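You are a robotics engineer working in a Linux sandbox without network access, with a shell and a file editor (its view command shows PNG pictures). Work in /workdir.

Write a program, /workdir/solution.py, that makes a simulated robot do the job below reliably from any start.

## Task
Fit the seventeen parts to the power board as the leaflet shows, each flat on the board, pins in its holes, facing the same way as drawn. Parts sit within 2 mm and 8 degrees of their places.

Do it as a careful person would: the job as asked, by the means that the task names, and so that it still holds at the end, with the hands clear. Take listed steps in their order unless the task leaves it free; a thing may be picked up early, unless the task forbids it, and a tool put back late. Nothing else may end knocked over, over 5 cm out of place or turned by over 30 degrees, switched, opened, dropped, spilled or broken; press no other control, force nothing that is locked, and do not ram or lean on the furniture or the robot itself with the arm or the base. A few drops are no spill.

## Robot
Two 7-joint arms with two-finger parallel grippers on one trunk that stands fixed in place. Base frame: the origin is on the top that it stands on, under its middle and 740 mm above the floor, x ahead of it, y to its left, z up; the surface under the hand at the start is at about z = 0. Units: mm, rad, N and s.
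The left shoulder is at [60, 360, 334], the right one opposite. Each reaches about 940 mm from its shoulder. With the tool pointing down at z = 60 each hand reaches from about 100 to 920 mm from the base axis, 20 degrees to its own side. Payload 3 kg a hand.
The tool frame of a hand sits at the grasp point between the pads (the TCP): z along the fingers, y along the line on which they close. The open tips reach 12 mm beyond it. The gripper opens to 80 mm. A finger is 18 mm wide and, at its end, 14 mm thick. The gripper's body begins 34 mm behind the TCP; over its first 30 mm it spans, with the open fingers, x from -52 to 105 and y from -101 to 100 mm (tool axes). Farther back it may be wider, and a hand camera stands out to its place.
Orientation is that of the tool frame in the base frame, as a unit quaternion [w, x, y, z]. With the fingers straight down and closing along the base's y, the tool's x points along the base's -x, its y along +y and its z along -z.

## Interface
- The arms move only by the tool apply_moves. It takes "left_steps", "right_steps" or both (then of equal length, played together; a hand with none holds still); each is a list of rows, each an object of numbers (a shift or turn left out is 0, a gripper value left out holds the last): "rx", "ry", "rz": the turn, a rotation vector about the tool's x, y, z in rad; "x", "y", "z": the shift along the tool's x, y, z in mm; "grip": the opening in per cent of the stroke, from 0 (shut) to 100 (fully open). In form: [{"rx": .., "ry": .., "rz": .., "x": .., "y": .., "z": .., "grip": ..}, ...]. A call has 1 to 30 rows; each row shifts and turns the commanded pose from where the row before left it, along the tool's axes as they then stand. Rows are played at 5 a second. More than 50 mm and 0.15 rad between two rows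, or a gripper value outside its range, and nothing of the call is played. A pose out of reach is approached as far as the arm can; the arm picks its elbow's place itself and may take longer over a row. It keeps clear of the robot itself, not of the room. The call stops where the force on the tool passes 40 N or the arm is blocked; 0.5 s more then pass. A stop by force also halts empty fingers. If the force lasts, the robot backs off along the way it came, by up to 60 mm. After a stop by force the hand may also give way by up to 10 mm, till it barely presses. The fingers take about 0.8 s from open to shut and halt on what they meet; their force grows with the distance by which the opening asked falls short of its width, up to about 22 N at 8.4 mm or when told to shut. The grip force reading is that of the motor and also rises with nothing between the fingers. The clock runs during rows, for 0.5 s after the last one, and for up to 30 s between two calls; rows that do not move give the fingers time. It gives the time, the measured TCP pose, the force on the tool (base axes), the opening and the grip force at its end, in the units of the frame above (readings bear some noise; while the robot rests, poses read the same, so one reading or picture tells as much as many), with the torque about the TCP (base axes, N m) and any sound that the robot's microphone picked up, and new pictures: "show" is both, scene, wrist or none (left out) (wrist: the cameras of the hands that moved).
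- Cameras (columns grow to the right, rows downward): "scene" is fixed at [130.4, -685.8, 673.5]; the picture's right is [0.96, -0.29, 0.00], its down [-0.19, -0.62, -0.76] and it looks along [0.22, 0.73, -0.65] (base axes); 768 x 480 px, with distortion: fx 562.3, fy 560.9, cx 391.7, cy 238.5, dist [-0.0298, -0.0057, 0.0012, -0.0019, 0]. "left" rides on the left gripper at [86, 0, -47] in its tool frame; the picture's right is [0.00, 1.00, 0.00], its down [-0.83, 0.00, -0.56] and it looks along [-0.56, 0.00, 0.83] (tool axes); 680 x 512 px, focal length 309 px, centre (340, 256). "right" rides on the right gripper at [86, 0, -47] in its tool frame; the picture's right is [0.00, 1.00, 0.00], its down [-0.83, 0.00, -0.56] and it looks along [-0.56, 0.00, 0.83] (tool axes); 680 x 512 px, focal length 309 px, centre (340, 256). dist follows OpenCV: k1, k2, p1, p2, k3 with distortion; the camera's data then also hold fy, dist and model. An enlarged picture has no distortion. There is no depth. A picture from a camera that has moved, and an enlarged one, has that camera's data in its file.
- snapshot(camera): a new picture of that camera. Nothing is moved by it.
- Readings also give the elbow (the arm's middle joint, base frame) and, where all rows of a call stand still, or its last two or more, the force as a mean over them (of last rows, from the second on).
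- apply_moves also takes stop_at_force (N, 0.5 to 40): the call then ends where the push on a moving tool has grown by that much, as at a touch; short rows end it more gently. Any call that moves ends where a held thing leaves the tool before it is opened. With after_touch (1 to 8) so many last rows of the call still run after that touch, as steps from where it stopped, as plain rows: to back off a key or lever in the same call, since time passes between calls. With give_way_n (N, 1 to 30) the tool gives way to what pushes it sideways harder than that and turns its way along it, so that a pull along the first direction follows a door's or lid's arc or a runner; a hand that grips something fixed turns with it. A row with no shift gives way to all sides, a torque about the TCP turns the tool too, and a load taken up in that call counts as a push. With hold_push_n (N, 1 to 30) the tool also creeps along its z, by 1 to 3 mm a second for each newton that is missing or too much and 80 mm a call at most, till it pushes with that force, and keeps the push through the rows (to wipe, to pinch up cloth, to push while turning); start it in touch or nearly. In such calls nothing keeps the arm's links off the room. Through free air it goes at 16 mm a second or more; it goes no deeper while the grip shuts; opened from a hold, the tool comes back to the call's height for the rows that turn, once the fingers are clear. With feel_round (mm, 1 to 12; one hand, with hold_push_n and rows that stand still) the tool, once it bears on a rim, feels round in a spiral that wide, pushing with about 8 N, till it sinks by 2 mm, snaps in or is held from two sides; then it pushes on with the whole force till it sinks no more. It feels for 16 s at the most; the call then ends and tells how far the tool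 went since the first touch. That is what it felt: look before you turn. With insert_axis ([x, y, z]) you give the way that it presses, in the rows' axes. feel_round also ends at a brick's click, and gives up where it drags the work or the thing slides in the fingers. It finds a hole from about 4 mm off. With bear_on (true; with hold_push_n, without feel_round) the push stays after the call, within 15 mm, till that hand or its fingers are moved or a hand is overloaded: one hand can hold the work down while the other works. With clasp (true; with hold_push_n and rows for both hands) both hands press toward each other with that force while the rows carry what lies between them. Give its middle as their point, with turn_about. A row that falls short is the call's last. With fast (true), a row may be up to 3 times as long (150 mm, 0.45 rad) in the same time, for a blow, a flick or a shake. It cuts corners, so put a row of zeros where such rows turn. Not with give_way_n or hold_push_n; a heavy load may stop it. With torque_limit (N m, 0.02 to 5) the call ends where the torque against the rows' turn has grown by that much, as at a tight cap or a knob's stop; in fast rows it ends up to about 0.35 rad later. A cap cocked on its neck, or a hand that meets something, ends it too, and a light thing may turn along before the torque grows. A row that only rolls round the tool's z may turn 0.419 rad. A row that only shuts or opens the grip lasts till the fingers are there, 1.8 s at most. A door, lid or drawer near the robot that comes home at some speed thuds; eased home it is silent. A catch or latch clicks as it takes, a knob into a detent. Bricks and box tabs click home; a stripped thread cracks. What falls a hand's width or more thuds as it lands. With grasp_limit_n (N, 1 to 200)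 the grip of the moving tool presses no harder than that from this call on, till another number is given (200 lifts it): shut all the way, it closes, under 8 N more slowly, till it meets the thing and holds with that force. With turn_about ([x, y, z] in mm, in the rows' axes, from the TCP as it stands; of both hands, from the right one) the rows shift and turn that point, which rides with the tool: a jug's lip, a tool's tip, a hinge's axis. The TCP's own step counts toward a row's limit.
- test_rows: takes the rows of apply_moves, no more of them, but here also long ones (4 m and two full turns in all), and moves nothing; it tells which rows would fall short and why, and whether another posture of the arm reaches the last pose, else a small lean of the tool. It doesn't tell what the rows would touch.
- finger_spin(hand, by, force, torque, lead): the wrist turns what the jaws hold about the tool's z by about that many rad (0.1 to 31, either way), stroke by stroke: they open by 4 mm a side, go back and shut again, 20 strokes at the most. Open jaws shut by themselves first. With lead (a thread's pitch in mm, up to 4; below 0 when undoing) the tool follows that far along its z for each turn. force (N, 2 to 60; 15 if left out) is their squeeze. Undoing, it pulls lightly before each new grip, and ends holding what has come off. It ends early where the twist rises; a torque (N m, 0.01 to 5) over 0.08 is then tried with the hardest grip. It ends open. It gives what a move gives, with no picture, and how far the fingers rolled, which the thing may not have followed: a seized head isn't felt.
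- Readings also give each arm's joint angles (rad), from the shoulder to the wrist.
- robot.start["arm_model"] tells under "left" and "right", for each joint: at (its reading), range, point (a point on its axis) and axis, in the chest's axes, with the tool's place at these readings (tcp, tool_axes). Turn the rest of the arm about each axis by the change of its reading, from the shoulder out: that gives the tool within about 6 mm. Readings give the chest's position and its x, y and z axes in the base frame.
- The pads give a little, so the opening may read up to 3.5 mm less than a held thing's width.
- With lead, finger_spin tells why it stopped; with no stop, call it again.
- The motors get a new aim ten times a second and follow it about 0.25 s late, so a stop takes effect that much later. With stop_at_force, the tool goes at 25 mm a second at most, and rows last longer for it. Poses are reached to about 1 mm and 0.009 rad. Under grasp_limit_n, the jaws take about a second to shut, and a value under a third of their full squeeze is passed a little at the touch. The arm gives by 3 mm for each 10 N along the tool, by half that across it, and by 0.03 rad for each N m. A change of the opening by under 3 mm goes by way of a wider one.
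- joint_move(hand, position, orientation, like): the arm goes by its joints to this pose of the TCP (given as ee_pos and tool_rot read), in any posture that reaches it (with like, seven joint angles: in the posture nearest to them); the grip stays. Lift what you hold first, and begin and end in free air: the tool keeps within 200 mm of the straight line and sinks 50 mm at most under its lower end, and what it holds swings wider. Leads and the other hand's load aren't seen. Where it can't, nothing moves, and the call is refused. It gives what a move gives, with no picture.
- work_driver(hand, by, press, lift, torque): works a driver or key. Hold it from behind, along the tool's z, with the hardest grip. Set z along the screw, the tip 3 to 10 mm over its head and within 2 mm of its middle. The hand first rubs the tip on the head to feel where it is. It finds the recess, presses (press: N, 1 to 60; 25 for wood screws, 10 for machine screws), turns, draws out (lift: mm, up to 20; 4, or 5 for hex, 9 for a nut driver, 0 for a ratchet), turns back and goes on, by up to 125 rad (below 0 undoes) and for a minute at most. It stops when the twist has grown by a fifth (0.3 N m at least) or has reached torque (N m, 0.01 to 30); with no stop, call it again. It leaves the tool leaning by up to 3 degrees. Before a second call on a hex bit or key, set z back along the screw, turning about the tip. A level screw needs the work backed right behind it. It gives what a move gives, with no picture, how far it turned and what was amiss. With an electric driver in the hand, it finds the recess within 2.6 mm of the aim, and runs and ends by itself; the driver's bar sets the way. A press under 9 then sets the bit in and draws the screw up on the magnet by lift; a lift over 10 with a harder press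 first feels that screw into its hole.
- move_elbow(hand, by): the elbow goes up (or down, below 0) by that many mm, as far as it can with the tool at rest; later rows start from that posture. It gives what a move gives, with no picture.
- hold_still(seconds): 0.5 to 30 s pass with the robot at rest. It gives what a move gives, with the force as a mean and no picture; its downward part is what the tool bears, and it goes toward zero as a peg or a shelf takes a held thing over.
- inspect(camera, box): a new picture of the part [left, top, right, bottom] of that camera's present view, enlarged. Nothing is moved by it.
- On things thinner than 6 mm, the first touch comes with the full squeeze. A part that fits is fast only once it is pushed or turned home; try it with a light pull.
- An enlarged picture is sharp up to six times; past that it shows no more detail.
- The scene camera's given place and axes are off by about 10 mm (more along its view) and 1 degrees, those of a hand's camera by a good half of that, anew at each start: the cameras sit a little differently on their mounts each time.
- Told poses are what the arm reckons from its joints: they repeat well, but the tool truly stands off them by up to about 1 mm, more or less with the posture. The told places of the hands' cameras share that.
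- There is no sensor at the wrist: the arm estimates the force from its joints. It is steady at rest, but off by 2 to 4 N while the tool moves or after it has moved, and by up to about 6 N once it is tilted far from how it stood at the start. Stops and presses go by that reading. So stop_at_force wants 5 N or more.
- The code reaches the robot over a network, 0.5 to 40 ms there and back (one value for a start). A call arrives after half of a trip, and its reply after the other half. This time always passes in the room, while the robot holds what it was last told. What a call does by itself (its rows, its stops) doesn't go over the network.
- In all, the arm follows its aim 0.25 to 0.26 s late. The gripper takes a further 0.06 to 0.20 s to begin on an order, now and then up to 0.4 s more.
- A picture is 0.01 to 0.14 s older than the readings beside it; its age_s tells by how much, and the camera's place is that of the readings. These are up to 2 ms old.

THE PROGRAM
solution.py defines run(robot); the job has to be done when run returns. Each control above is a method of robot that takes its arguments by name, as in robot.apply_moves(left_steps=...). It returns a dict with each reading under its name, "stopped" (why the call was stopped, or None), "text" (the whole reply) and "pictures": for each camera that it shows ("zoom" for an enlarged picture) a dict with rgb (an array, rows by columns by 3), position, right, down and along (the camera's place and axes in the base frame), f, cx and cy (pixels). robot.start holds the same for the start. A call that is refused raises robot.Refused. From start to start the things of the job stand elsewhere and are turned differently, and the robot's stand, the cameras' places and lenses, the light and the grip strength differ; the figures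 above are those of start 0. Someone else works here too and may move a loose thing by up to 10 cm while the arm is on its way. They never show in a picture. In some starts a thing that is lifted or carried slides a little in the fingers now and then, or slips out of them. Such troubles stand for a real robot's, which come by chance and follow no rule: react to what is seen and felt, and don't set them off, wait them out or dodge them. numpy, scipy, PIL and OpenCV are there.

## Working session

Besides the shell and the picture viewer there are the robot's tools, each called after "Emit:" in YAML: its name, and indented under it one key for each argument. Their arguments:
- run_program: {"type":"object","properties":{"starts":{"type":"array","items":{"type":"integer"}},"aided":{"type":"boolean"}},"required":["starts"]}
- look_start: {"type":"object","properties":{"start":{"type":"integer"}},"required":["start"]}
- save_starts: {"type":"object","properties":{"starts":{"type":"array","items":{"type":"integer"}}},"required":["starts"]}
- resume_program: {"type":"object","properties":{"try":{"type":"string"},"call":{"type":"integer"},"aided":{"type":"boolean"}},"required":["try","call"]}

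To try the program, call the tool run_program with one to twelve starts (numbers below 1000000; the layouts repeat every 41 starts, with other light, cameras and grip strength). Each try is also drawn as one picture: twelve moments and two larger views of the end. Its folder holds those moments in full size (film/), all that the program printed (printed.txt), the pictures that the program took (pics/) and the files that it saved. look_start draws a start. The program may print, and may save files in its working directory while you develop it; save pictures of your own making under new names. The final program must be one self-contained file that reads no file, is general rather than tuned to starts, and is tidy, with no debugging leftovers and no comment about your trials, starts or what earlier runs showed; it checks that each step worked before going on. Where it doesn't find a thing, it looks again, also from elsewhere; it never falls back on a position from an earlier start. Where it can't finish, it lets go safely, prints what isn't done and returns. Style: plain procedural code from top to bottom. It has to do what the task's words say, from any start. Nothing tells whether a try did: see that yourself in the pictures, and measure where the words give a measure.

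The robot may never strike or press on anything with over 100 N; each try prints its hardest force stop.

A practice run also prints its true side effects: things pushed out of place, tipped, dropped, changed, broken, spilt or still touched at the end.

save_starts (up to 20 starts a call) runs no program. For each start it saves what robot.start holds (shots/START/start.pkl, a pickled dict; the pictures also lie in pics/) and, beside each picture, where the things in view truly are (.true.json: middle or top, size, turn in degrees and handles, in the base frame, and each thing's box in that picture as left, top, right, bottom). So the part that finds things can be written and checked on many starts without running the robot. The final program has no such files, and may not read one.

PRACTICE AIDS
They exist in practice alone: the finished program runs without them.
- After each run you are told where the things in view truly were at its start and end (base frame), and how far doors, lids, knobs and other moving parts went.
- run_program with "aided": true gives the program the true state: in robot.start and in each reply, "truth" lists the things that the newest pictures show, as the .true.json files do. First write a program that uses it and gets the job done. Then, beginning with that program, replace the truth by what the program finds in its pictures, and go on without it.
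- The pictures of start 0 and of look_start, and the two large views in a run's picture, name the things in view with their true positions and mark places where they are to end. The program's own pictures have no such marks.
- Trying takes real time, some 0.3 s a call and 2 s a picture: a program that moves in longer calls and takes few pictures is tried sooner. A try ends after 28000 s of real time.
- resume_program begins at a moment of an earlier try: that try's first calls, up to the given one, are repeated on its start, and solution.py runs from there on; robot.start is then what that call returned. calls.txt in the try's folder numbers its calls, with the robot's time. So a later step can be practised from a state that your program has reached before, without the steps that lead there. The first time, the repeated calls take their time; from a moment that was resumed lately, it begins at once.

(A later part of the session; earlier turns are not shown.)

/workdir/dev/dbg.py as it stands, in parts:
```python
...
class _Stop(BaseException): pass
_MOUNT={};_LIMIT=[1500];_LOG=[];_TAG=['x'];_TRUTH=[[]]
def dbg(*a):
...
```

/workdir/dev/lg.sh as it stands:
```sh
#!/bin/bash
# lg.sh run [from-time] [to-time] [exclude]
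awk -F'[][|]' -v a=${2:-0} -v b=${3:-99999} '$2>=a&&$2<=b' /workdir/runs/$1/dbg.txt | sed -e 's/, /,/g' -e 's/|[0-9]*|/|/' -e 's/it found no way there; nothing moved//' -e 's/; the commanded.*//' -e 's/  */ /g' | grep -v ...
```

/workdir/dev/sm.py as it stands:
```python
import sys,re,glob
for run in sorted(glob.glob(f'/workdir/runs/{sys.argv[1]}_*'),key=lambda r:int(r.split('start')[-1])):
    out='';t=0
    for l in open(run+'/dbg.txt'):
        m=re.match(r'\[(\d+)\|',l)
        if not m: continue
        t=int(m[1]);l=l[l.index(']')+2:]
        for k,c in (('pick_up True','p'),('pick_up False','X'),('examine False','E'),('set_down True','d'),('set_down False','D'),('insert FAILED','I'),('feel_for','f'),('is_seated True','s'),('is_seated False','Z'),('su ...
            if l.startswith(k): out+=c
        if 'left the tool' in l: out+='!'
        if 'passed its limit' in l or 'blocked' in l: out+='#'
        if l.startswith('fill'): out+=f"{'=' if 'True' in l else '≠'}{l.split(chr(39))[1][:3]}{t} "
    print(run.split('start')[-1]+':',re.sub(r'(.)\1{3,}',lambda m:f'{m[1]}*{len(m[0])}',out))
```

Emit:
run_program:
  starts: [31,32,33,34,35,36,37,38,39,40,414]

```text
start 31: the program ran to its end; ended at 1505 s after 1192 calls; force stops 0; side effects: pw sink1 is still touched; picture: runs/037_start31/film.png
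truly, at the start (base frame, mm): heat sink middle [262.0, 353.0, 7.0], turned -163.0 degrees; heat sink middle [201.0, 136.0, 7.0], turned 140.0 degrees; transformer middle [207.0, 273.0, 18.0], turned 176.0 degrees; striped relay middle [420.0, 143.0, 11.0], turned 52.0 degrees; striped relay middle [165.0, 247.0, 11.0], turned 174.0 degrees; striped relay middle [415.0, -42.0, 11.0], turned -153.0 degrees; terminal block middle [195.0, -43.0, 7.0], turned 72.0 degrees; terminal block middle [396.0, 297.0, 7.0], turned 163.0 degrees; terminal block middle [216.0, 10.0, 7.0], turned -87.0 degrees; can capacitor middle [247.0, -243.0, 11.0], turned 106.0 degrees; can capacitor middle [392.0, -438.0, 11.0], turned -94.0 degrees; ring choke middle [447.0, -413.0, 11.0], turned -11.0 degrees; film capacitor middle [213.0, -216.0, 6.0], turned 57.0 degrees; film capacitor middle [474.0, -362.0, 6.0], turned -11.0 degrees; round buzzer middle [186.0, -381.0, 8.0], turned 178.0 degrees; wide white socket middle [437.0, -314.0, 9.0], turned 36.0 degrees
truly, at the end (base frame, mm): heat sink middle [363.0, 8.0, 41.0], turned -89.0 degrees; heat sink middle [364.0, 232.0, 71.0], turned -89.0 degrees; transformer middle [361.0, -102.0, 37.0], turned -90.0 degrees; striped relay middle [312.0, -26.0, 30.0], turned -90.0 degrees; striped relay middle [312.0, 12.0, 30.0], turned -90.0 degrees; striped relay middle [312.0, -64.0, 30.0], turned -90.0 degrees; terminal block middle [263.0, 12.0, 30.0], turned -91.0 degrees; terminal block middle [263.0, -64.0, 30.0], turned -92.0 degrees; terminal block middle [263.0, -26.0, 30.0], turned -90.0 degrees; can capacitor middle [364.0, -155.0, 38.0], turned -93.0 degrees; can capacitor middle [324.0, -177.0, 38.0], turned -91.0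 degrees; ring choke middle [312.0, -102.0, 35.0], turned -90.0 degrees; film capacitor middle [267.0, -102.0, 32.0], turned 90.0 degrees; film capacitor middle [267.0, -134.0, 32.0], turned 90.0 degrees; round buzzer middle [315.0, -138.0, 28.0], turned -88.0 degrees; wide white socket middle [286.0, -175.0, 28.0], turned -90.0 degrees
limit
1505 218 262

start 32: the program ran to its end; ended at 1506 s after 1088 calls; force stops 0; side effects: pw can1 is still touched; picture: runs/037_start32/film.png
truly, at the start (base frame, mm): heat sink middle [417.0, 90.0, 7.0], turned 179.0 degrees; heat sink middle [254.0, 191.0, 15.0], turned 152.0 degrees; transformer middle [459.0, 265.0, 18.0], turned -27.0 degrees; striped relay middle [387.0, 399.0, 8.0], turned 163.0 degrees; striped relay middle [422.0, 143.0, 11.0], turned -137.0 degrees; striped relay middle [226.0, 246.0, 8.0], turned 101.0 degrees; terminal block middle [160.0, 66.0, 7.0], turned 67.0 degrees; terminal block middle [254.0, 388.0, 12.0], turned -173.0 degrees; terminal block middle [165.0, 202.0, 7.0], turned 64.0 degrees; can capacitor middle [423.0, -75.0, 11.0], turned -90.0 degrees; can capacitor middle [191.0, -184.0, 11.0], turned -172.0 degrees; ring choke middle [324.0, -379.0, 15.0], turned 92.0 degrees; film capacitor middle [249.0, -376.0, 6.0], turned 43.0 degrees; film capacitor middle [197.0, -72.0, 6.0], turned 87.0 degrees; round buzzer middle [413.0, -272.0, 8.0], turned 32.0 degrees; wide white socket middle [194.0, -149.0, 5.0], turned -175.0 degrees
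truly, at the end (base frame, mm): heat sink middle [417.0, 90.0, 7.0], turned 179.0 degrees; heat sink middle [251.0, 186.0, 13.0], turned 149.0 degrees; transformer middle [361.0, -2.0, 37.0], turned -90.0 degrees; striped relay middle [312.0, 36.0, 30.0], turned -90.0 degrees; striped relay middle [312.0, 112.0, 30.0], turned -90.0 degrees; striped relay middle [312.0, 74.0, 30.0], turned -90.0 degrees; terminal block middle [263.0, 74.0, 30.0], turned -90.0 degrees; terminal block middle [263.0, 112.0, 30.0], turned -90.0 degrees; terminal block middle [263.0, 36.0, 30.0], turned -90.0 degrees; can capacitor middle [324.0, -77.0, 38.0], turned -89.0 degrees; can capacitor middle [362.0, -56.0, 42.0], turned -110.0 degrees; ring choke middle [312.0, -2.0, 35.0], turned 90.0 degrees; film capacitor middle [267.0, -34.0, 32.0], turned 89.0 degrees; film capacitor middle [267.0, -2.0, 32.0], turned 90.0 degrees; round buzzer middle [315.0, -38.0, 28.0], turned -90.0 degrees; wide white socket middle [286.0, -75.0, 28.0], turned 91.0 degrees
limit
1506 161 243

start 33: the program ran to its end; ended at 1508 s after 1151 calls; force stops 0; side effects: none; picture: runs/037_start33/film.png
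truly, at the start (base frame, mm): heat sink middle [280.0, 333.0, 7.0], turned 147.0 degrees; heat sink middle [211.0, -28.0, 7.0], turned 80.0 degrees; transformer middle [418.0, -108.0, 18.0], turned -51.0 degrees; striped relay middle [321.0, 139.0, 25.0], turned -74.0 degrees; striped relay middle [452.0, 187.0, 11.0], turned -131.0 degrees; striped relay middle [203.0, 47.0, 11.0], turned -101.0 degrees; terminal block middle [365.0, 325.0, 7.0], turned 71.0 degrees; terminal block middle [209.0, 213.0, 7.0], turned 169.0 degrees; terminal block middle [167.0, 93.0, 7.0], turned -38.0 degrees; can capacitor middle [210.0, -109.0, 11.0], turned -90.0 degrees; can capacitor middle [172.0, -334.0, 11.0], turned 170.0 degrees; ring choke middle [267.0, -258.0, 7.0], turned -86.0 degrees; film capacitor middle [208.0, -190.0, 6.0], turned -119.0 degrees; film capacitor middle [158.0, -198.0, 6.0], turned -1.0 degrees; round buzzer middle [261.0, -345.0, 8.0], turned -81.0 degrees; wide white socket middle [355.0, -316.0, 23.0], turned -73.0 degrees
truly, at the end (base frame, mm): heat sink middle [211.0, -28.0, 7.0], turned 80.0 degrees; transformer middle [361.0, -102.0, 37.0], turned -90.0 degrees; striped relay middle [312.0, -26.0, 30.0], turned -90.0 degrees; striped relay middle [312.0, 12.0, 30.0], turned -90.0 degrees; striped relay middle [312.0, -64.0, 30.0], turned -90.0 degrees; terminal block middle [263.0, -26.0, 30.0], turned -90.0 degrees; terminal block middle [263.0, 12.0, 30.0], turned -90.0 degrees; terminal block middle [263.0, -64.0, 30.0], turned -90.0 degrees; can capacitor middle [324.0, -177.0, 38.0], turned -87.0 degrees; can capacitor middle [155.0, -352.0, 11.0], turned -19.0 degrees; ring choke middle [312.0, -102.0, 35.0], turned 90.0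 degrees; film capacitor middle [267.0, -134.0, 32.0], turned 90.0 degrees; film capacitor middle [267.0, -102.0, 32.0], turned -90.0 degrees; round buzzer middle [315.0, -138.0, 28.0], turned -91.0 degrees; wide white socket middle [286.0, -175.0, 28.0], turned -90.0 degrees; small red socket middle [257.0, -175.0, 28.0], turned 89.0 degrees
limit
1508 263 263

start 34: the program ran to its end; ended at 1503 s after 1164 calls; force stops 0; side effects: none; picture: runs/037_start34/film.png
truly, at the start (base frame, mm): heat sink middle [435.0, 289.0, 17.0], turned -123.0 degrees; heat sink middle [314.0, 376.0, 17.0], turned 22.0 degrees; transformer middle [432.0, 31.0, 13.0], turned -105.0 degrees; striped relay middle [371.0, 182.0, 8.0], turned 82.0 degrees; striped relay middle [415.0, 127.0, 8.0], turned -152.0 degrees; striped relay middle [256.0, 381.0, 11.0], turned 71.0 degrees; terminal block middle [356.0, 404.0, 7.0], turned 58.0 degrees; can capacitor middle [173.0, -187.0, 11.0], turned 163.0 degrees; can capacitor middle [428.0, -320.0, 11.0], turned 134.0 degrees; ring choke middle [410.0, -172.0, 7.0], turned 68.0 degrees; film capacitor middle [457.0, -231.0, 6.0], turned -109.0 degrees; film capacitor middle [389.0, -336.0, 6.0], turned -149.0 degrees; round buzzer middle [186.0, -153.0, 8.0], turned 0.0 degrees; wide white socket middle [210.0, -100.0, 9.0], turned 71.0 degrees; small red socket middle [423.0, -249.0, 5.0], turned -21.0 degrees; leaflet middle [583.0, 13.0, 133.0], turned -81.0 degrees
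truly, at the end (base frame, mm): heat sink middle [432.0, 286.0, 16.0], turned -124.0 degrees; transformer middle [361.0, -2.0, 37.0], turned -90.0 degrees; striped relay middle [312.0, 74.0, 30.0], turned -90.0 degrees; striped relay middle [312.0, 36.0, 30.0], turned -90.0 degrees; striped relay middle [312.0, 112.0, 30.0], turned -90.0 degrees; terminal block middle [263.0, 112.0, 30.0], turned -91.0 degrees; terminal block middle [263.0, 74.0, 30.0], turned -90.0 degrees; terminal block middle [263.0, 36.0, 30.0], turned -90.0 degrees; can capacitor middle [324.0, -77.0, 38.0], turned -90.0 degrees; can capacitor middle [360.0, -42.0, 35.0], turned 23.0 degrees; ring choke middle [312.0, -2.0, 35.0], turned -90.0 degrees; film capacitor middle [267.0, -34.0, 32.0], turned 90.0 degrees; film capacitor middle [267.0, -2.0, 32.0], turned 90.0 degrees; round buzzer middle [315.0, -38.0, 28.0], turned -88.0 degrees; wide white socket middle [286.0, -75.0, 28.0], turned -89.0 degrees; small red socket middle [257.0, -75.0, 28.0], turned -92.0 degrees
limit
1504 183 264

start 35: the program ran to its end; ended at 1477 s after 1189 calls; force stops 0; side effects: none; picture: runs/037_start35/film.png
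truly, at the start (base frame, mm): heat sink middle [452.0, 160.0, 7.0], turned 74.0 degrees; heat sink middle [220.0, 178.0, 7.0], turned 136.0 degrees; transformer middle [415.0, 289.0, 18.0], turned -107.0 degrees; striped relay middle [311.0, 179.0, 8.0], turned 151.0 degrees; striped relay middle [223.0, 102.0, 11.0], turned 16.0 degrees; striped relay middle [209.0, 274.0, 11.0], turned -86.0 degrees; terminal block middle [466.0, 261.0, 7.0], turned 23.0 degrees; terminal block middle [232.0, 404.0, 7.0], turned 117.0 degrees; terminal block middle [242.0, 375.0, 9.0], turned 14.0 degrees; can capacitor middle [378.0, -145.0, 17.0], turned 93.0 degrees; can capacitor middle [462.0, -277.0, 11.0], turned 177.0 degrees; ring choke middle [240.0, -145.0, 12.0], turned 9.0 degrees; film capacitor middle [174.0, -78.0, 6.0], turned 101.0 degrees; film capacitor middle [162.0, 12.0, 6.0], turned -14.0 degrees; round buzzer middle [284.0, -363.0, 8.0], turned 169.0 degrees; wide white socket middle [365.0, -338.0, 9.0], turned 123.0 degrees
truly, at the end (base frame, mm): heat sink middle [363.0, 54.0, 41.0], turned -90.0 degrees; heat sink middle [363.0, 108.0, 41.0], turned -89.0 degrees; transformer middle [361.0, -2.0, 37.0], turned -90.0 degrees; striped relay middle [312.0, 36.0, 30.0], turned -90.0 degrees; striped relay middle [312.0, 74.0, 30.0], turned -90.0 degrees; striped relay middle [312.0, 112.0, 30.0], turned -90.0 degrees; terminal block middle [263.0, 74.0, 30.0], turned -90.0 degrees; terminal block middle [263.0, 36.0, 30.0], turned -89.0 degrees; terminal block middle [263.0, 112.0, 30.0], turned -89.0 degrees; can capacitor middle [324.0, -77.0, 38.0], turned -90.0 degrees; can capacitor middle [364.0, -55.0, 38.0], turned -92.0 degrees; ring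 choke middle [312.0, -2.0, 35.0], turned -91.0 degrees; film capacitor middle [267.0, -34.0, 32.0], turned 91.0 degrees; film capacitor middle [267.0, -2.0, 32.0], turned 90.0 degrees; round buzzer middle [315.0, -38.0, 28.0], turned -91.0 degrees; wide white socket middle [286.0, -75.0, 28.0], turned -90.0 degrees
All seventeen parts are fitted.
1477 177 265

start 36: the program ran to its end; ended at 1501 s after 1190 calls; force stops 0; side effects: pw sink0 is still touched; picture: runs/037_start36/film.png
truly, at the start (base frame, mm): heat sink middle [222.0, 202.0, 16.0], turned 2.0 degrees; heat sink middle [232.0, 251.0, 20.0], turned -90.0 degrees; transformer middle [196.0, 155.0, 18.0], turned 103.0 degrees; striped relay middle [433.0, 253.0, 11.0], turned 161.0 degrees; striped relay middle [322.0, 79.0, 11.0], turned -150.0 degrees; striped relay middle [174.0, 49.0, 11.0], turned 135.0 degrees; terminal block middle [208.0, 306.0, 7.0], turned 44.0 degrees; terminal block middle [297.0, 322.0, 7.0], turned 102.0 degrees; terminal block middle [379.0, 78.0, 7.0], turned -83.0 degrees; can capacitor middle [449.0, -19.0, 11.0], turned 21.0 degrees; can capacitor middle [197.0, -371.0, 11.0], turned -41.0 degrees; ring choke middle [427.0, -380.0, 11.0], turned 28.0 degrees; film capacitor middle [294.0, -229.0, 13.0], turned -104.0 degrees; film capacitor middle [206.0, -92.0, 6.0], turned -20.0 degrees; round buzzer middle [355.0, -476.0, 8.0], turned 131.0 degrees; wide white socket middle [416.0, -410.0, 9.0], turned -160.0 degrees
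truly, at the end (base frame, mm): heat sink middle [372.0, 164.0, 36.0], turned 50.0 degrees; heat sink middle [363.0, 8.0, 41.0], turned -90.0 degrees; transformer middle [361.0, -102.0, 37.0], turned -90.0 degrees; striped relay middle [312.0, -64.0, 30.0], turned -90.0 degrees; striped relay middle [312.0, -26.0, 30.0], turned -90.0 degrees; striped relay middle [312.0, 12.0, 30.0], turned -90.0 degrees; terminal block middle [263.0, -26.0, 30.0], turned -90.0 degrees; terminal block middle [263.0, -64.0, 30.0], turned -90.0 degrees; terminal block middle [263.0, 12.0, 30.0], turned -90.0 degrees; can capacitor middle [364.0, -155.0, 38.0], turned -89.0 degrees; can capacitor middle [324.0, -177.0, 38.0], turned -89.0 degrees; ring choke middle [312.0, -102.0, 35.0], turned 90.0 degrees; film capacitor middle [267.0, -102.0, 32.0], turned -90.0 degrees; film capacitor middle [267.0, -134.0, 32.0], turned -88.0 degrees; round buzzer middle [315.0, -138.0, 28.0], turned -91.0 degrees; wide white socket middle [286.0, -175.0, 28.0], turned 90.0 degrees
limit
1501 232 266

start 37: the program ran to its end; ended at 1476 s after 1228 calls; force stops 0; side effects: none; picture: runs/037_start37/film.png
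truly, at the start (base frame, mm): heat sink middle [184.0, 244.0, 7.0], turned 35.0 degrees; heat sink middle [446.0, 48.0, 7.0], turned 90.0 degrees; transformer middle [195.0, 104.0, 18.0], turned 169.0 degrees; striped relay middle [424.0, 242.0, 11.0], turned 135.0 degrees; striped relay middle [196.0, 168.0, 11.0], turned 173.0 degrees; striped relay middle [310.0, 298.0, 11.0], turned 66.0 degrees; terminal block middle [215.0, 223.0, 7.0], turned 2.0 degrees; terminal block middle [320.0, 84.0, 12.0], turned -100.0 degrees; terminal block middle [404.0, 304.0, 7.0], turned 120.0 degrees; can capacitor middle [422.0, -129.0, 11.0], turned 90.0 degrees; can capacitor middle [482.0, -376.0, 11.0], turned 94.0 degrees; ring choke middle [170.0, -238.0, 15.0], turned -51.0 degrees; film capacitor middle [415.0, -252.0, 6.0], turned 7.0 degrees; film capacitor middle [165.0, -87.0, 6.0], turned -58.0 degrees; round buzzer middle [357.0, -245.0, 8.0], turned -44.0 degrees; wide white socket middle [218.0, -210.0, 9.0], turned -161.0 degrees
truly, at the end (base frame, mm): heat sink middle [363.0, 8.0, 41.0], turned -89.0 degrees; heat sink middle [363.0, -46.0, 41.0], turned -90.0 degrees; transformer middle [361.0, -102.0, 37.0], turned -90.0 degrees; striped relay middle [312.0, -26.0, 30.0], turned -90.0 degrees; striped relay middle [312.0, -64.0, 30.0], turned -90.0 degrees; striped relay middle [312.0, 12.0, 30.0], turned -90.0 degrees; terminal block middle [263.0, -26.0, 30.0], turned -90.0 degrees; terminal block middle [263.0, 12.0, 30.0], turned -90.0 degrees; terminal block middle [263.0, -64.0, 30.0], turned -90.0 degrees; can capacitor middle [364.0, -155.0, 38.0], turned -88.0 degrees; can capacitor middle [324.0, -177.0, 38.0], turned -93.0 degrees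; ring choke middle [312.0, -102.0, 35.0], turned -90.0 degrees; film capacitor middle [267.0, -102.0, 32.0], turned 90.0 degrees; film capacitor middle [267.0, -134.0, 32.0], turned -90.0 degrees; round buzzer middle [315.0, -138.0, 28.0], turned 91.0 degrees; wide white socket middle [286.0, -175.0, 28.0], turned -90.0 degrees
All seventeen parts are fitted.
1476 172 271

start 38: the program ran to its end; ended at 1500 s after 1173 calls; force stops 0; side effects: none; picture: runs/037_start38/film.png
truly, at the start (base frame, mm): heat sink middle [232.0, -127.0, 22.0], turned 17.0 degrees; heat sink middle [161.0, -152.0, 7.0], turned -105.0 degrees; transformer middle [171.0, -46.0, 18.0], turned -43.0 degrees; striped relay middle [426.0, 11.0, 11.0], turned 114.0 degrees; striped relay middle [363.0, 114.0, 11.0], turned 151.0 degrees; striped relay middle [291.0, 111.0, 11.0], turned 66.0 degrees; terminal block middle [349.0, -135.0, 24.0], turned -179.0 degrees; terminal block middle [218.0, -290.0, 7.0], turned -170.0 degrees; terminal block middle [390.0, 111.0, 7.0], turned 88.0 degrees; ring choke middle [264.0, -444.0, 7.0], turned -172.0 degrees; film capacitor middle [324.0, -441.0, 6.0], turned -13.0 degrees; film capacitor middle [460.0, -512.0, 6.0], turned 80.0 degrees; round buzzer middle [201.0, -396.0, 8.0], turned 37.0 degrees; wide white socket middle [409.0, -358.0, 5.0], turned -92.0 degrees; small red socket middle [407.0, -485.0, 5.0], turned 125.0 degrees; leaflet middle [586.0, -230.0, 133.0], turned -82.0 degrees
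truly, at the end (base frame, mm): heat sink middle [363.0, -192.0, 41.0], turned -90.0 degrees; heat sink middle [268.0, 14.0, 25.0], turned -126.0 degrees; transformer middle [361.0, -302.0, 37.0], turned -90.0 degrees; striped relay middle [312.0, -264.0, 30.0], turned -90.0 degrees; striped relay middle [312.0, -188.0, 30.0], turned -90.0 degrees; striped relay middle [312.0, -226.0, 30.0], turned -90.0 degrees; terminal block middle [263.0, -188.0, 30.0], turned -90.0 degrees; terminal block middle [263.0, -226.0, 30.0], turned -90.0 degrees; terminal block middle [263.0, -264.0, 30.0], turned -90.0 degrees; can capacitor middle [324.0, -377.0, 38.0], turned -89.0 degrees; can capacitor middle [364.0, -355.0, 38.0], turned -93.0 degrees; ring choke middle [312.0, -302.0, 35.0], turned 90.0 degrees; film capacitor middle [267.0, -334.0, 32.0], turned -90.0 degrees; film capacitor middle [267.0, -302.0, 32.0], turned 90.0 degrees; round buzzer middle [315.0, -338.0, 28.0], turned 88.0 degrees; wide white socket middle [286.0, -375.0, 28.0], turned -89.0 degrees
limit
1500 250 268

start 39: the program ran to its end; ended at 1502 s after 1196 calls; force stops 0; side effects: none; picture: runs/037_start39/film.png
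truly, at the start (base frame, mm): heat sink middle [196.0, -3.0, 7.0], turned -93.0 degrees; heat sink middle [385.0, 81.0, 25.0], turned 145.0 degrees; transformer middle [218.0, 95.0, 20.0], turned -147.0 degrees; striped relay middle [412.0, 307.0, 11.0], turned -136.0 degrees; striped relay middle [218.0, 172.0, 8.0], turned -11.0 degrees; striped relay middle [416.0, 262.0, 15.0], turned -89.0 degrees; terminal block middle [449.0, 214.0, 7.0], turned -1.0 degrees; terminal block middle [266.0, 83.0, 12.0], turned 174.0 degrees; can capacitor middle [426.0, -268.0, 11.0], turned -91.0 degrees; can capacitor middle [410.0, -183.0, 17.0], turned 15.0 degrees; ring choke middle [392.0, -437.0, 15.0], turned 4.0 degrees; film capacitor middle [474.0, -359.0, 6.0], turned 142.0 degrees; film capacitor middle [410.0, -82.0, 6.0], turned 66.0 degrees; round buzzer middle [314.0, -442.0, 8.0], turned 68.0 degrees; wide white socket middle [280.0, -463.0, 9.0], turned 43.0 degrees; small red socket middle [310.0, -240.0, 5.0], turned -17.0 degrees
truly, at the end (base frame, mm): heat sink middle [196.0, -3.0, 7.0], turned -93.0 degrees; transformer middle [361.0, -102.0, 37.0], turned -90.0 degrees; striped relay middle [312.0, -26.0, 30.0], turned -90.0 degrees; striped relay middle [312.0, -64.0, 30.0], turned -90.0 degrees; terminal block middle [263.0, -26.0, 30.0], turned -90.0 degrees; terminal block middle [263.0, -64.0, 30.0], turned -90.0 degrees; can capacitor middle [364.0, -155.0, 38.0], turned -88.0 degrees; can capacitor middle [324.0, -177.0, 38.0], turned -89.0 degrees; ring choke middle [312.0, -102.0, 35.0], turned 89.0 degrees; film capacitor middle [267.0, -134.0, 32.0], turned -90.0 degrees; film capacitor middle [267.0, -102.0, 32.0], turned -90.0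 degrees; round buzzer middle [315.0, -138.0, 28.0], turned 91.0 degrees; wide white socket middle [286.0, -175.0, 28.0], turned -89.0 degrees; small red socket middle [257.0, -175.0, 28.0], turned -90.0 degrees; leaflet middle [582.0, -81.0, 133.0], turned -81.0 degrees
limit
1502 172 265

start 40: the program ran to its end; ended at 1503 s after 1174 calls; force stops 0; side effects: none; picture: runs/037_start40/film.png
truly, at the start (base frame, mm): heat sink middle [415.0, 295.0, 7.0], turned -42.0 degrees; heat sink middle [290.0, 76.0, 15.0], turned 0.0 degrees; transformer middle [454.0, 237.0, 18.0], turned -108.0 degrees; striped relay middle [193.0, 182.0, 11.0], turned 48.0 degrees; striped relay middle [196.0, 261.0, 11.0], turned -176.0 degrees; striped relay middle [418.0, -42.0, 11.0], turned 59.0 degrees; terminal block middle [236.0, 295.0, 7.0], turned -144.0 degrees; terminal block middle [352.0, 295.0, 7.0], turned 3.0 degrees; terminal block middle [186.0, -139.0, 7.0], turned 84.0 degrees; can capacitor middle [197.0, -72.0, 11.0], turned -152.0 degrees; can capacitor middle [411.0, -172.0, 11.0], turned -56.0 degrees; ring choke middle [400.0, -368.0, 15.0], turned 47.0 degrees; film capacitor middle [407.0, -125.0, 13.0], turned 115.0 degrees; film capacitor middle [180.0, -251.0, 6.0], turned 101.0 degrees; round buzzer middle [195.0, -414.0, 8.0], turned 178.0 degrees; wide white socket middle [291.0, -231.0, 5.0], turned 169.0 degrees
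truly, at the end (base frame, mm): heat sink middle [415.0, 295.0, 7.0], turned -42.0 degrees; heat sink middle [290.0, 76.0, 15.0], turned 0.0 degrees; transformer middle [361.0, -102.0, 37.0], turned -90.0 degrees; striped relay middle [312.0, -64.0, 30.0], turned -90.0 degrees; striped relay middle [312.0, -26.0, 30.0], turned -90.0 degrees; striped relay middle [312.0, 12.0, 30.0], turned -90.0 degrees; terminal block middle [263.0, -26.0, 30.0], turned -90.0 degrees; terminal block middle [263.0, 12.0, 30.0], turned -90.0 degrees; terminal block middle [263.0, -64.0, 30.0], turned -89.0 degrees; can capacitor middle [324.0, -177.0, 38.0], turned -89.0 degrees; can capacitor middle [364.0, -155.0, 38.0], turned -92.0 degrees; ring choke middle [312.0, -102.0, 35.0], turned 91.0 degrees; film capacitor middle [267.0, -102.0, 32.0], turned 90.0 degrees; film capacitor middle [267.0, -134.0, 32.0], turned -90.0 degrees; round buzzer middle [315.0, -138.0, 28.0], turned -93.0 degrees; wide white socket middle [286.0, -175.0, 28.0], turned 89.0 degrees
limit
1503 222 266

start 414: the program ran to its end; ended at 1503 s after 1111 calls; force stops 0; side effects: none; picture: runs/037_start414/film.png
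truly, at the start (base frame, mm): heat sink middle [98.0, 132.0, 7.0], turned 145.0 degrees; heat sink middle [282.0, 71.0, 21.0], turned -17.0 degrees; striped relay middle [316.0, -7.0, 11.0], turned -71.0 degrees; striped relay middle [327.0, 108.0, 11.0], turned 165.0 degrees; terminal block middle [358.0, 184.0, 7.0], turned -72.0 degrees; terminal block middle [305.0, 158.0, 9.0], turned 75.0 degrees; terminal block middle [128.0, 84.0, 7.0], turned 162.0 degrees; can capacitor middle [106.0, -173.0, 11.0], turned -89.0 degrees; can capacitor middle [335.0, -268.0, 11.0], turned 57.0 degrees; ring choke middle [217.0, -445.0, 15.0], turned -37.0 degrees; film capacitor middle [330.0, -430.0, 6.0], turned -161.0 degrees; film capacitor middle [321.0, -70.0, 6.0], turned 167.0 degrees; round buzzer middle [327.0, -136.0, 8.0], turned 21.0 degrees; wide white socket middle [93.0, -225.0, 9.0], turned -76.0 degrees; small red socket middle [180.0, -237.0, 9.0], turned -37.0 degrees; leaflet middle [482.0, -53.0, 133.0], turned -87.0 degrees
truly, at the end (base frame, mm): heat sink middle [98.0, 132.0, 7.0], turned 145.0 degrees; heat sink middle [282.0, 71.0, 21.0], turned -17.0 degrees; transformer middle [261.0, -102.0, 37.0], turned -90.0 degrees; striped relay middle [212.0, -64.0, 30.0], turned -90.0 degrees; striped relay middle [212.0, -26.0, 30.0], turned -90.0 degrees; striped relay middle [212.0, 12.0, 30.0], turned -90.0 degrees; terminal block middle [163.0, -26.0, 30.0], turned -90.0 degrees; terminal block middle [163.0, 12.0, 30.0], turned -89.0 degrees; terminal block middle [163.0, -64.0, 30.0], turned -90.0 degrees; can capacitor middle [106.0, -173.0, 11.0], turned -89.0 degrees; can capacitor middle [224.0, -177.0, 38.0], turned -90.0 degrees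; ring choke middle [212.0, -102.0, 35.0], turned 90.0 degrees; film capacitor middle [167.0, -134.0, 32.0], turned -90.0 degrees; film capacitor middle [167.0, -102.0, 32.0], turned 90.0 degrees; round buzzer middle [215.0, -138.0, 28.0], turned -92.0 degrees; wide white socket middle [186.0, -175.0, 28.0], turned -91.0 degrees
limit
1503 251 240
```

```bash
cd /workdir; sed -i 's/_LIMIT=\[1500\]/_LIMIT=[3000]/' dev/dbg.py; python3 dev/sm.py 037
```

```text
31: VpRRffh*9Idps=buz323 pdps=whi406 pdps=red486 ssspdps=ter565 ps=ter616 pdpsps=ter727 sssps=rel779 ps=rel814 ps=rel845 s*6pZ=cho902 pdps=fil1002 pdps=fil1082 s*6pRs=tra1141 pdps=can1252 pRdpfZ=can1368 s*9pdpfs=hea1470 p
32: Vps=buz207 pdps=whi289 hhpfs=red346 ssspRffsps=ter484 pdpsps=ter600 pdpsps=ter713 sssps=rel755 pdps=rel831 ps=rel882 s*6ps=cho933 pdps=fil1019 pdps=fil1091 s*6ps=tra1150 pdps=can1247 pffIffIffspff
33: VXps=buz244 ps=whi288 pdps=red374 ssspdps=ter467 pdps=ter541 psps=ter608 ssshhXps=rel697 ps=rel742 ps=rel775 s*6pdpfZpfs=cho971 pRdps=fil1052 pRRdps=fil1134 s*6ps=tra1174 RXpdpsps=can1341 N*5
34: Vps=buz199 XEpRdps=whi323 pfs=red388 ssspdps=ter481 pdps=ter564 pdpfspRs=ter692 sssps=rel738 pdps=rel817 pdps=rel902 s*6pdpsps=cho1015 pffIffIsps=fil1146 pdpfs=fil1228 s*6pdpsps=tra1342 pfs=can1408 pfZ
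35: Vps=buz201 pdps=whi285 pdps=red364 ssspRRdpRs=ter472 pdpRs=ter554 pdpsps=ter670 sssps=rel720 pZ=rel771 pdps=rel852 s*6pZ=cho923 pdps=fil1007 ps=fil1055 s*6ps=tra1098 ps=can1141 pRRdps=can1240 s*9pRfsps=hea1341 pdpfs=hea1450 s*17
36: Vpdps=buz260 Xpdpfs=whi397 pdpfs=red517 ssspdpsps=ter641 ps=ter689 pRdpsps=ter812 sssps=rel861 ps=rel897 pfs=rel941 s*6pdpZ=cho1037 ps=fil1079 pdpfs=fil1168 s*6ps=tra1231 pRs=can1279 pdps=can1375 s*9pdps=hea1463 p
37: Vpdps=buz264 pdps=whi348 pdps=red425 ssspdps=ter503 pdpsps=ter618 pdpZps=ter736 sssps=rel782 ps=rel822 ps=rel860 s*6pRRs=cho904 pdps=fil992 pdps=fil1077 s*6ps=tra1128 pdps=can1213 pdps=can1296 s*9pfs=hea1363 pdps=hea1452 s*17
38: VpR*5s=buz219 pdps=whi321 pdps=red400 ssspfs=ter494 pdpsps=ter599 pdpsps=ter713 sssps=rel755 ps=rel790 pZ=rel837 s*6pdpZ=cho935 pfZps=fil1050 pdpsps=fil1147 s*6ps=tra1196 pdpspRRRs=can1308 pRfZ=can1379 s*9ps=hea1452 pd
39: Vps=buz213 pdps=whi302 pdps=red380 sssps=ter442 pdps=ter522 pdpfsps=ter649 sssps=rel696 p!Ipdps=rel818 pdpZ=rel906 s*6pfs=cho964 pdps=fil1047 p!Dp!dps=fil1189 s*6ps=tra1239 ps=can1280 pdpspRs=can1410 s*6Zssps=whi1488 s*9
40: VpRRR!IpdpffhZpfs=buz392 pdps=whi477 Npdpdps=red628 ssspdpsps=ter754 pdpfs=ter844 pdpsps=ter955 sssps=rel1004 ps=rel1045 ps=rel1082 s*6ps=cho1139 ps=fil1181 pdpRs=fil1261 s*6ps=tra1308 ps=can1370 pdps=can1472 s*9
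414: Vpdps=buz262 wwXpffIffIdps=whi456 pdpRs=red556 ssspdps=ter653 pdpRsps=ter772 pdpdpspZ=ter946 sssps=rel1005 ps=rel1052 ps=rel1084 s*6ps=cho1144 pdpfs=fil1233 pRRRs=fil1283 s*6ps=tra1338 pdps=can1433 w*4
```

```bash
cd /workdir; dev/lg.sh 037_start32 1247 9999 'xxx' 200; echo; dev/lg.sh 037_start33 100 200 'xxx'; echo ...; dev/lg.sh 037_start33 1174 1260; echo ...;  dev/lg.sh 037_start33 1341 9999 xxx
```

```text
[1247|221] is_seated True can ca 0.72 
[1247|221] fill ==== True ('can capacitor',97,9)
[1247|221] -- move 984 can ca[192,-182,11]t89y171
[1261|223] examine True r can ca[191,-182,11]t91y-164 q0.78 l33 moved [0.0,2.0] 
[1273|224] pick_up True #993 BOARD c10.3 w22/22 t46,-0>-39 l6 q[0.85] w20.5
[1273|225] measure_hold [] [0.5,0.1,0.2,-5.7,0.1,-5.6] 
[1273|225] plan_end BOARD c5.5 w21/21 t45,-8>-39 l6
[1285|226] fit_holes 1 [0. 0. 0.]
[1285|227] measure_hold [] [0.1,-0.3,-0.1,0.0,-0.0,-0.0] 
[1290|227] touch_down [ 0.1 -0.7 4.5] F[-0.9,0.8,1.1] stop
[1306|227] feel_for_holes [-3. 0. 0.] F[-1.0,-1.7,7.1] 
[1308|228] measure_hold [] [-0.1,-0.1,-0.0,0.0,0.1,-0.0] 
[1312|228] touch_down [-1.7 -0.6 4.6] F[-1.1,-0.8,0.8] stop
[1329|228] feel_for_holes [-0.3 3.1 0. ] F[-3.9,-2.2,8.3] 
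[1331|228] insert FAILED
[1331|229] measure_hold [] [-0.1,0.0,0.0,0.0,0.0,-0.0] 
[1331|229] plan_end BOARD c7.6 w21/21 t45,-8>-39 l6
[1334|230] fit_holes 1 [0. 0. 0.]
[1334|231] measure_hold [] [0.0,-0.1,-0.0,0.0,-0.0,-0.0] 
[1339|231] touch_down [ 0.2 -1.3 4.6] F[-0.8,0.8,0.0] stop
[1356|231] feel_for_holes [-0.1 3. -0.3] F[-3.8,-1.0,10.2] 
[1358|232] measure_hold [] [-0.1,0.0,0.1,0.0,-0.0,-0.0] 
[1362|232] touch_down [-0.1 -0.4 4.6] F[-2.7,0.6,1.3] stop
[1379|232] feel_for_holes [-2.1 -0.6 -0.2] F[-1.9,-1.1,6.9] 
[1380|232] insert FAILED
[1380|233] measure_hold [] [-0.1,-0.0,0.0,0.0,0.0,-0.0] 
[1380|233] plan_end PAD c9.6 w21/21 t45,-8>-45 l0
[1389|234] fit_holes 16 [ 0.5 -0.1 -0.2]
[1389|235] measure_hold [] [0.1,-0.0,-0.1,-0.0,-0.1,0.0] 
[1394|235] touch_down [ 0.3 -0.7 5.4] F[-1.3,-0.2,-0.1] stop
[1412|235] feel_for_holes [-0.6 2.6 0. ] F[-4.5,-2.2,7.2] 
[1413|236] measure_hold [] [0.1,-0.0,-0.0,2.8,0.0,2.9] 
[1417|236] touch_down [0.9 1.9 5.6] F[-1.3,-0.6,-0.3] stop
[1434|236] feel_for_holes [ 1.9 -2.5 -4.5] F[-0.4,4.2,6.3] 
[1434|237] measure_hold [] [-0.2,0.3,0.2,-0.0,0.1,-0.0] 
[1438|238] is_seated True can ca 0.50 
[1438|238] -- move 1060 can ca[317,-284,34]t0y179
[1452|239] pick_up True #1060 BOARD c3.4 w22/22 t-0,-0>-0 l0 q[0.49] w21.1
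[1452|240] measure_hold [] [-0.3,-0.3,-0.4,-0.2,-0.2,-8.0] 
[1452|240] plan_end BOARD c1.2 w22/22 t0,-0>0 l-0
[1461|241] fit_holes 6 [ 0.5 0.1 -0. ]
[1461|242] measure_hold [] [-0.0,0.0,0.0,-0.1,0.1,0.0] 
[1466|242] touch_down [ 0.4 -1.3 5.7] F[0.1,0.7,1.0] stop
[1483|242] feel_for_holes [ 0.8 3.4 -0.1] F[-2.8,-0.5,8.8] 
[1484|243] measure_hold [] [0.0,-0.0,-0.1,-0.0,-0.2,0.0] 
[1487|243] touch_down [-0. -1.3 -2.3] F[-0.5,0.0,0.9] stop
[1489|243] touch_down [ 0.3 -0.9 5.7] F[-0.6,-1.0,1.4] stop
[1506|243] feel_for_holes [-2. -0.7 0.1] F[-1.6,-3.5,11.0] 

[143|33] survey 17 missing [] weak []
[143|33] -- move 117 can ca[172,-336,11]t89y-7
[178|35] examine True r can ca[172,-336,11]t90y-12 q0.78 l25 moved [1.0,5.0] 
[200|38] look_again [ 172. -336. 11.] 17 new ['can ca[160,-346,11]t91y-18']
[200|38] pick_up False #123 lay2 c33.0 w37/42 t56,-0>-34 q[0.9] w56.5
[200|38] -- move 140 buzzer[261,-345,11]t1y11
...
[1174|222] fill ==== True ('transformer',22,46)
[1174|222] -- move 960 can ca[160,-346,11]t91y-18
[1186|224] REFUSED 969 joint_move right [0.86,0.08,-0.98,2.93,-0.01,0.75,-0.13] [0.76,0.23,-0.62,2.9,0.26,1.06,-0.14] [177.0,-344.0,62.0]
[1213|227] look_again [ 161. -346. 11.] 17 new ['can ca[155,-354,11]t90y-19']
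[1213|227] pick_up False #967 lay2 c35.5 w37/41 t56,0>-34 q[0.82] w54.4
[1213|227] -- move 987 can ca[208,-108,11]t91y-88
[1244|231] pick_up True #997 lay2 c15.0 w22/22 t-4,-0>-4 q[0.75] w20.5
[1256|232] set_down True can ca[381,128,29]t90y88
[1256|232] -- move 1019 can ca[381,128,29]t90y88
...
[1341|248] is_seated True can ca 0.68 
[1341|248] fill ==== True ('can capacitor',97,9)
[1341|248] -- move 1089 can ca[155,-354,11]t90y-19
[1382|252] examine True l can ca[154,-355,11]t90y-17 q0.81 l21 moved [1.0,2.0] 
[1382|252] move_part NO PLAN
[1382|252] -- move 1108 can ca[154,-355,11]t90y-17
[1402|254] examine True l can ca[154,-354,11]t90y-18 q0.81 l27 moved [0.0,7.0] 
[1402|254] move_part NO PLAN
[1402|254] -- move 1114 can ca[154,-354,11]t90y-18
[1439|258] examine True l can ca[154,-354,11]t90y-17 q0.82 l19 moved [0.0,1.0] 
[1439|258] move_part NO PLAN
[1439|258] -- move 1130 can ca[154,-354,11]t90y-17
[1459|260] examine True l can ca[155,-355,11]t92y-25 q0.77 l27 moved [1.0,5.0] 
[1459|260] move_part NO PLAN
[1459|260] -- move 1136 can ca[155,-355,11]t92y-25
[1492|263] examine True l can ca[154,-355,11]t90y-15 q0.82 l14 moved [1.0,11.0] 
[1492|263] move_part NO PLAN
[1492|263] -- move 1150 can ca[154,-355,11]t90y-15
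```

```bash
cd /workdir; dev/lg.sh 037_start34 1408 9999 'xxx' 200; echo; dev/lg.sh 037_start39 1410 1490 'is_seated True'; echo; dev/lg.sh 037_start414 1433 9999 xxx 220; dev/lg.sh 037_start414 262 400 xxx 220
```

```text
[1408|251] is_seated True can ca 0.71 
[1408|251] fill ==== True ('can capacitor',97,9)
[1408|251] -- move 1105 can ca[428,-318,11]t90y20
[1418|254] examine True l can ca[429,-317,11]t90y-164 q0.83 l51 moved [1.0,16.0] 
[1430|255] pick_up True #1114 BOARD c14.0 w22/22 t38,-0>-46 l6 q[0.82] w20.5
[1430|256] measure_hold [] [0.1,0.1,0.1,0.0,-0.6,-0.1] 
[1430|256] plan_end BOARD c6.6 w21/21 t39,0>-46 l6
[1447|257] fit_holes 2 [0.1 0.1 0.2]
[1447|258] measure_hold [] [-0.3,-0.1,0.3,3.1,-0.2,2.5] 
[1452|258] touch_down [ 0.3 -0.5 4.4] F[-1.7,-1.7,6.3] stop
[1469|258] feel_for_holes [-0.1 1.7 -2.6] F[1.0,-1.4,12.4] 
[1469|259] measure_hold [] [0.5,0.2,-2.9,-3.2,0.1,-2.5] 
[1476|259] press_home [-2.8 -3.3 -4.3] F[-0.6,-4.0,13.8] w0.0
[1478|260] is_seated False can ca -0.11 
[1497|264] examine True l can ca[359,-39,35]t90y24 q0.71 l49 moved [17.0,96.0] 
[1497|264] -- move 1163 can ca[359,-39,35]t90y24

[1410|247] fill ==== True ('can capacitor',75,49)
[1423|250] is_seated False white -0.10 
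[1436|254] examine True r white [275,-175,29]t89y89 q0.65 l20 moved [11.0,89.0] 
[1436|254] check_board 14
[1436|254] -- move 1150 white [275,-175,29]t89y89
[1454|256] examine True l white [275,-175,29]t90y90 q0.59 l45 moved [1.0,1.0] 
[1469|257] pick_up True #1159 BOARD c19.5 w22/22 t64,-2>-11 l15 q[0.62] w21.4
[1469|258] measure_hold [] [0.6,0.4,-0.1,-0.0,-1.2,0.0] 
[1469|258] plan_end BOARD c3.1 w22/22 t65,-2>-10 l15
[1469|258] low_way NONE
[1476|259] fit_holes 0 [0. 0. 0.]
[1476|260] measure_hold [] [-0.1,-0.1,0.3,0.1,0.2,-0.0] 
[1480|260] touch_down [ 0.6 -0.1 1.6] F[2.1,-1.8,1.6] 
[1480|261] measure_hold [] [0.0,0.0,0.0,-0.0,-0.0,-0.0] 
[1486|261] press_home [ 4.7 0.1 -0.8] F[-0.4,0.0,0.5] w21.4
[1488|262] fill ==== True ('white socket',95,-29)

[1433|236] is_seated True can ca 0.65 
[1433|236] fill ==== True ('can capacitor',97,9)
[1433|236] -- move 1093 can ca[103,-174,11]t89y-89
[1462|239] find_way NONE left [0.12,0.93,1.23,2.38,-1.28,0.9,-1.38] [0.08,-1.38,1.84,2.18,1.14,0.77,-2.36] [ 114.2 -106.2 74.7] [ -40.4 -190. 110.2]
[1462|239] find_way NONE left [0.12,0.93,1.23,2.38,-1.28,0.9,-1.38] [0.08,-1.38,1.84,2.18,1.14,0.77,-2.36] [ 114.2 -106.2 74.7] [ -40.4 -190. 110.2]
[1462|239] find_way NONE left [0.12,0.93,1.23,2.38,-1.28,0.9,-1.38] [-0.09,-1.34,1.87,2.18,1.4,0.93,-2.67] [ 114.2 -106.2 74.7] [ 5.5 -182.5 70.9]
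[1462|239] find_way NONE left [0.12,0.93,1.23,2.38,-1.28,0.9,-1.38] [-0.09,-1.34,1.87,2.18,1.4,0.93,-2.67] [ 114.2 -106.2 74.7] [ 5.5 -182.5 70.9]
[1498|240] examine True l can ca[103,-173,11]t90y-89 q0.84 l8 moved [0.0,1.0] 
[262|46] is_seated True buzzer 0.76 
[262|46] fill ==== True ('buzzer',58,0)
[262|46] -- move 181 white [235,144,29]t90y-179
[275|49] examine True l white [236,143,29]t90y9 q0.58 l30 moved [1.0,1.0] 
[278|49] find_way NONE left [0.74,0.35,0.4,2.42,-0.22,1.0,0.09] [-2.68,1.61,-0.82,2.93,1.41,0.91,-1.93] [208.4 33.7 63. ] [226.9 141.2 80.6]
[278|49] find_way NONE left [0.74,0.35,0.4,2.42,-0.22,1.0,0.09] [-2.68,1.61,-0.82,2.93,1.41,0.91,-1.93] [208.4 33.7 63. ] [226.9 141.2 80.6]
[278|49] pick_up False #191 BOARD c19.1 w10/13 t56,0>-31 l3 q[] w26.2
[278|49] -- move 192 white [236,143,29]t90y9
[307|52] examine True r white [235,144,29]t91y52 q0.55 l48 moved [1.0,2.0] 
[326|53] pick_up True #205 BOARD c19.8 w10/15 t-34,0>50 l-6 q[0.58] w9.1
[326|54] measure_hold [] [-0.2,-0.3,-0.2,0.0,0.1,-0.0] 
[326|54] plan_end BOARD c6.2 w10/10 t-34,1>50 l-6
[326|54] low_way NONE
[335|55] fit_holes 4 [ 0.4 -0.4 0.2]
[335|56] measure_hold [] [-0.1,-0.0,0.3,-0.0,-0.0,0.0] 
[339|56] touch_down [1.1 0.3 5.1] F[-0.7,1.0,1.9] stop
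[353|56] feel_for_holes [-1. 1.6 -0.9] F[-1.1,1.8,0.9] it sank and bears again,or is held fro
[355|57] measure_hold [] [-0.1,0.1,0.1,0.0,0.0,-0.0] 
[358|57] touch_down [0.1 1. 4.2] F[-2.1,5.6,0.8] stop
[363|57] feel_for_holes [-0.8 0.2 -0.3] F[-0.2,2.4,-0.1] it sank and bears again,or is held fro
[365|57] insert FAILED
[365|58] measure_hold [] [-0.2,0.1,0.0,0.0,0.1,0.0] 
[365|58] plan_end BOARD c8.2 w10/10 t-34,1>50 l-6
[367|59] fit_holes 5 [ 0.3 -0.5 0.2]
[367|60] measure_hold [] [-0.1,-0.1,0.1,0.0,0.0,-0.0] 
[371|60] touch_down [-0.3 1.8 3.7] F[-1.3,3.8,1.1] stop
[376|60] feel_for_holes [-0.4 0.1 0. ] F[0.6,1.8,-0.4] it sank and bears again,or is held fro
[377|61] measure_hold [] [0.1,-0.2,0.3,-0.0,-0.1,0.0] 
[380|61] touch_down [0.3 0.9 3.5] F[0.2,3.1,0.0] stop
[386|61] feel_for_holes [0.4 1.1 0.1] F[-0.5,1.9,0.0] it sank and bears again,or is held fro
[387|61] insert FAILED
[387|62] measure_hold [] [-0.2,-0.1,0.0,0.0,0.1,-0.0] 
[387|62] plan_end lay2 c21.7 w10/10 t-34,1>-34
```

```bash
cd /workdir; cat dev/see.py; python3 dev/see.py 037_start33 143 200; sed -n 117,140p runs/037_start33/calls.txt | cut -c1-200; head -5 runs/037_start33/stops.txt | cut -c1-250
```

```text
# see.py run t0 t1 [tagregex] : montage of the pictures between two clocks
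exec(open('/workdir/dev/lib.py').read())
import re
run=sys.argv[1];a,b=float(sys.argv[2]),float(sys.argv[3]);pat=sys.argv[4] if len(sys.argv)>4 else '.'
L=[e for e in pickle.load(open(f'/workdir/runs/{run}/log.pkl','rb')) if a<=e['clock']<=b and re.search(pat,e['tag'])][:int(sys.argv[5]) if len(sys.argv)>5 else 6]
ims=[]
for e in L:
    im=cv2.imread(f'/workdir/runs/{run}/'+e['file'])[::-1,::-1];im=np.clip(im*(120/max(np.median(im),30)),0,255).astype(np.uint8)
    ims.append(label(cv2.resize(im,(425,320),interpolation=cv2.INTER_AREA),f"{e['file']} {e['tag']} {e['clock']:.0f}"))
while len(ims)%3: ims.append(ims[0]*0)
cv2.imwrite(sys.argv[6] if len(sys.argv)>6 else '/tmp/m.png',np.vstack([np.hstack(ims[i:i+3]) for i in range(0,len(ims),3)]))
117 142.8 s inspect
118 174.4 s joint_move
119 175.4 s hold_still
120 175.4 s inspect
121 176.7 s joint_move
122 177.7 s hold_still
123 177.7 s inspect
124 181.3 s apply_moves
125 182.5 s joint_move
126 183.5 s hold_still
127 183.5 s inspect
128 184.5 s apply_moves
129 186.0 s apply_moves
130 187.3 s apply_moves
131 188.6 s apply_moves
132 189.9 s apply_moves
133 192.2 s joint_move
134 194.5 s joint_move
135 196.8 s joint_move
136 197.8 s hold_still
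137 197.8 s inspect
138 199.3 s joint_move
139 200.3 s hold_still
140 200.3 s inspect
279 367 touch_down stopped in row 9 (right hand): the force on the tool changed by as much as was asked; the commanded pose now lies on the row's line, as far along as the tool got [1.0, -0.2, 0.8] [2.9, 0.1, 1.2] []
284 371 press_home stopped in row 4 (right hand): the force on the tool changed by as much as was asked; the commanded pose now lies on the row's line, as far along as the tool got [1.3, -0.9, 1.1] [-0.1, 4.0, 2.8] []
530 656 touch_down stopped in row 4 (right hand): the force on the tool changed by as much as was asked; the commanded pose now lies on the row's line, as far along as the tool got [3.5, -2.0, 3.5] [0.3, -0.3, -5.5] []
567 692 touch_down stopped in row 9 (right hand): the force on the tool changed by as much as was asked; the commanded pose now lies on the row's line, as far along as the tool got [3.4, -0.2, 3.4] [0.7, 0.7, 0.6] []
638 770 touch_down stopped in row 9 (right hand): the force on the tool changed by as much as was asked; the commanded pose now lies on the row's line, as far along as the tool got [2.5, -1.2, 3.3] [0.3, -0.9, 0.0] []
```

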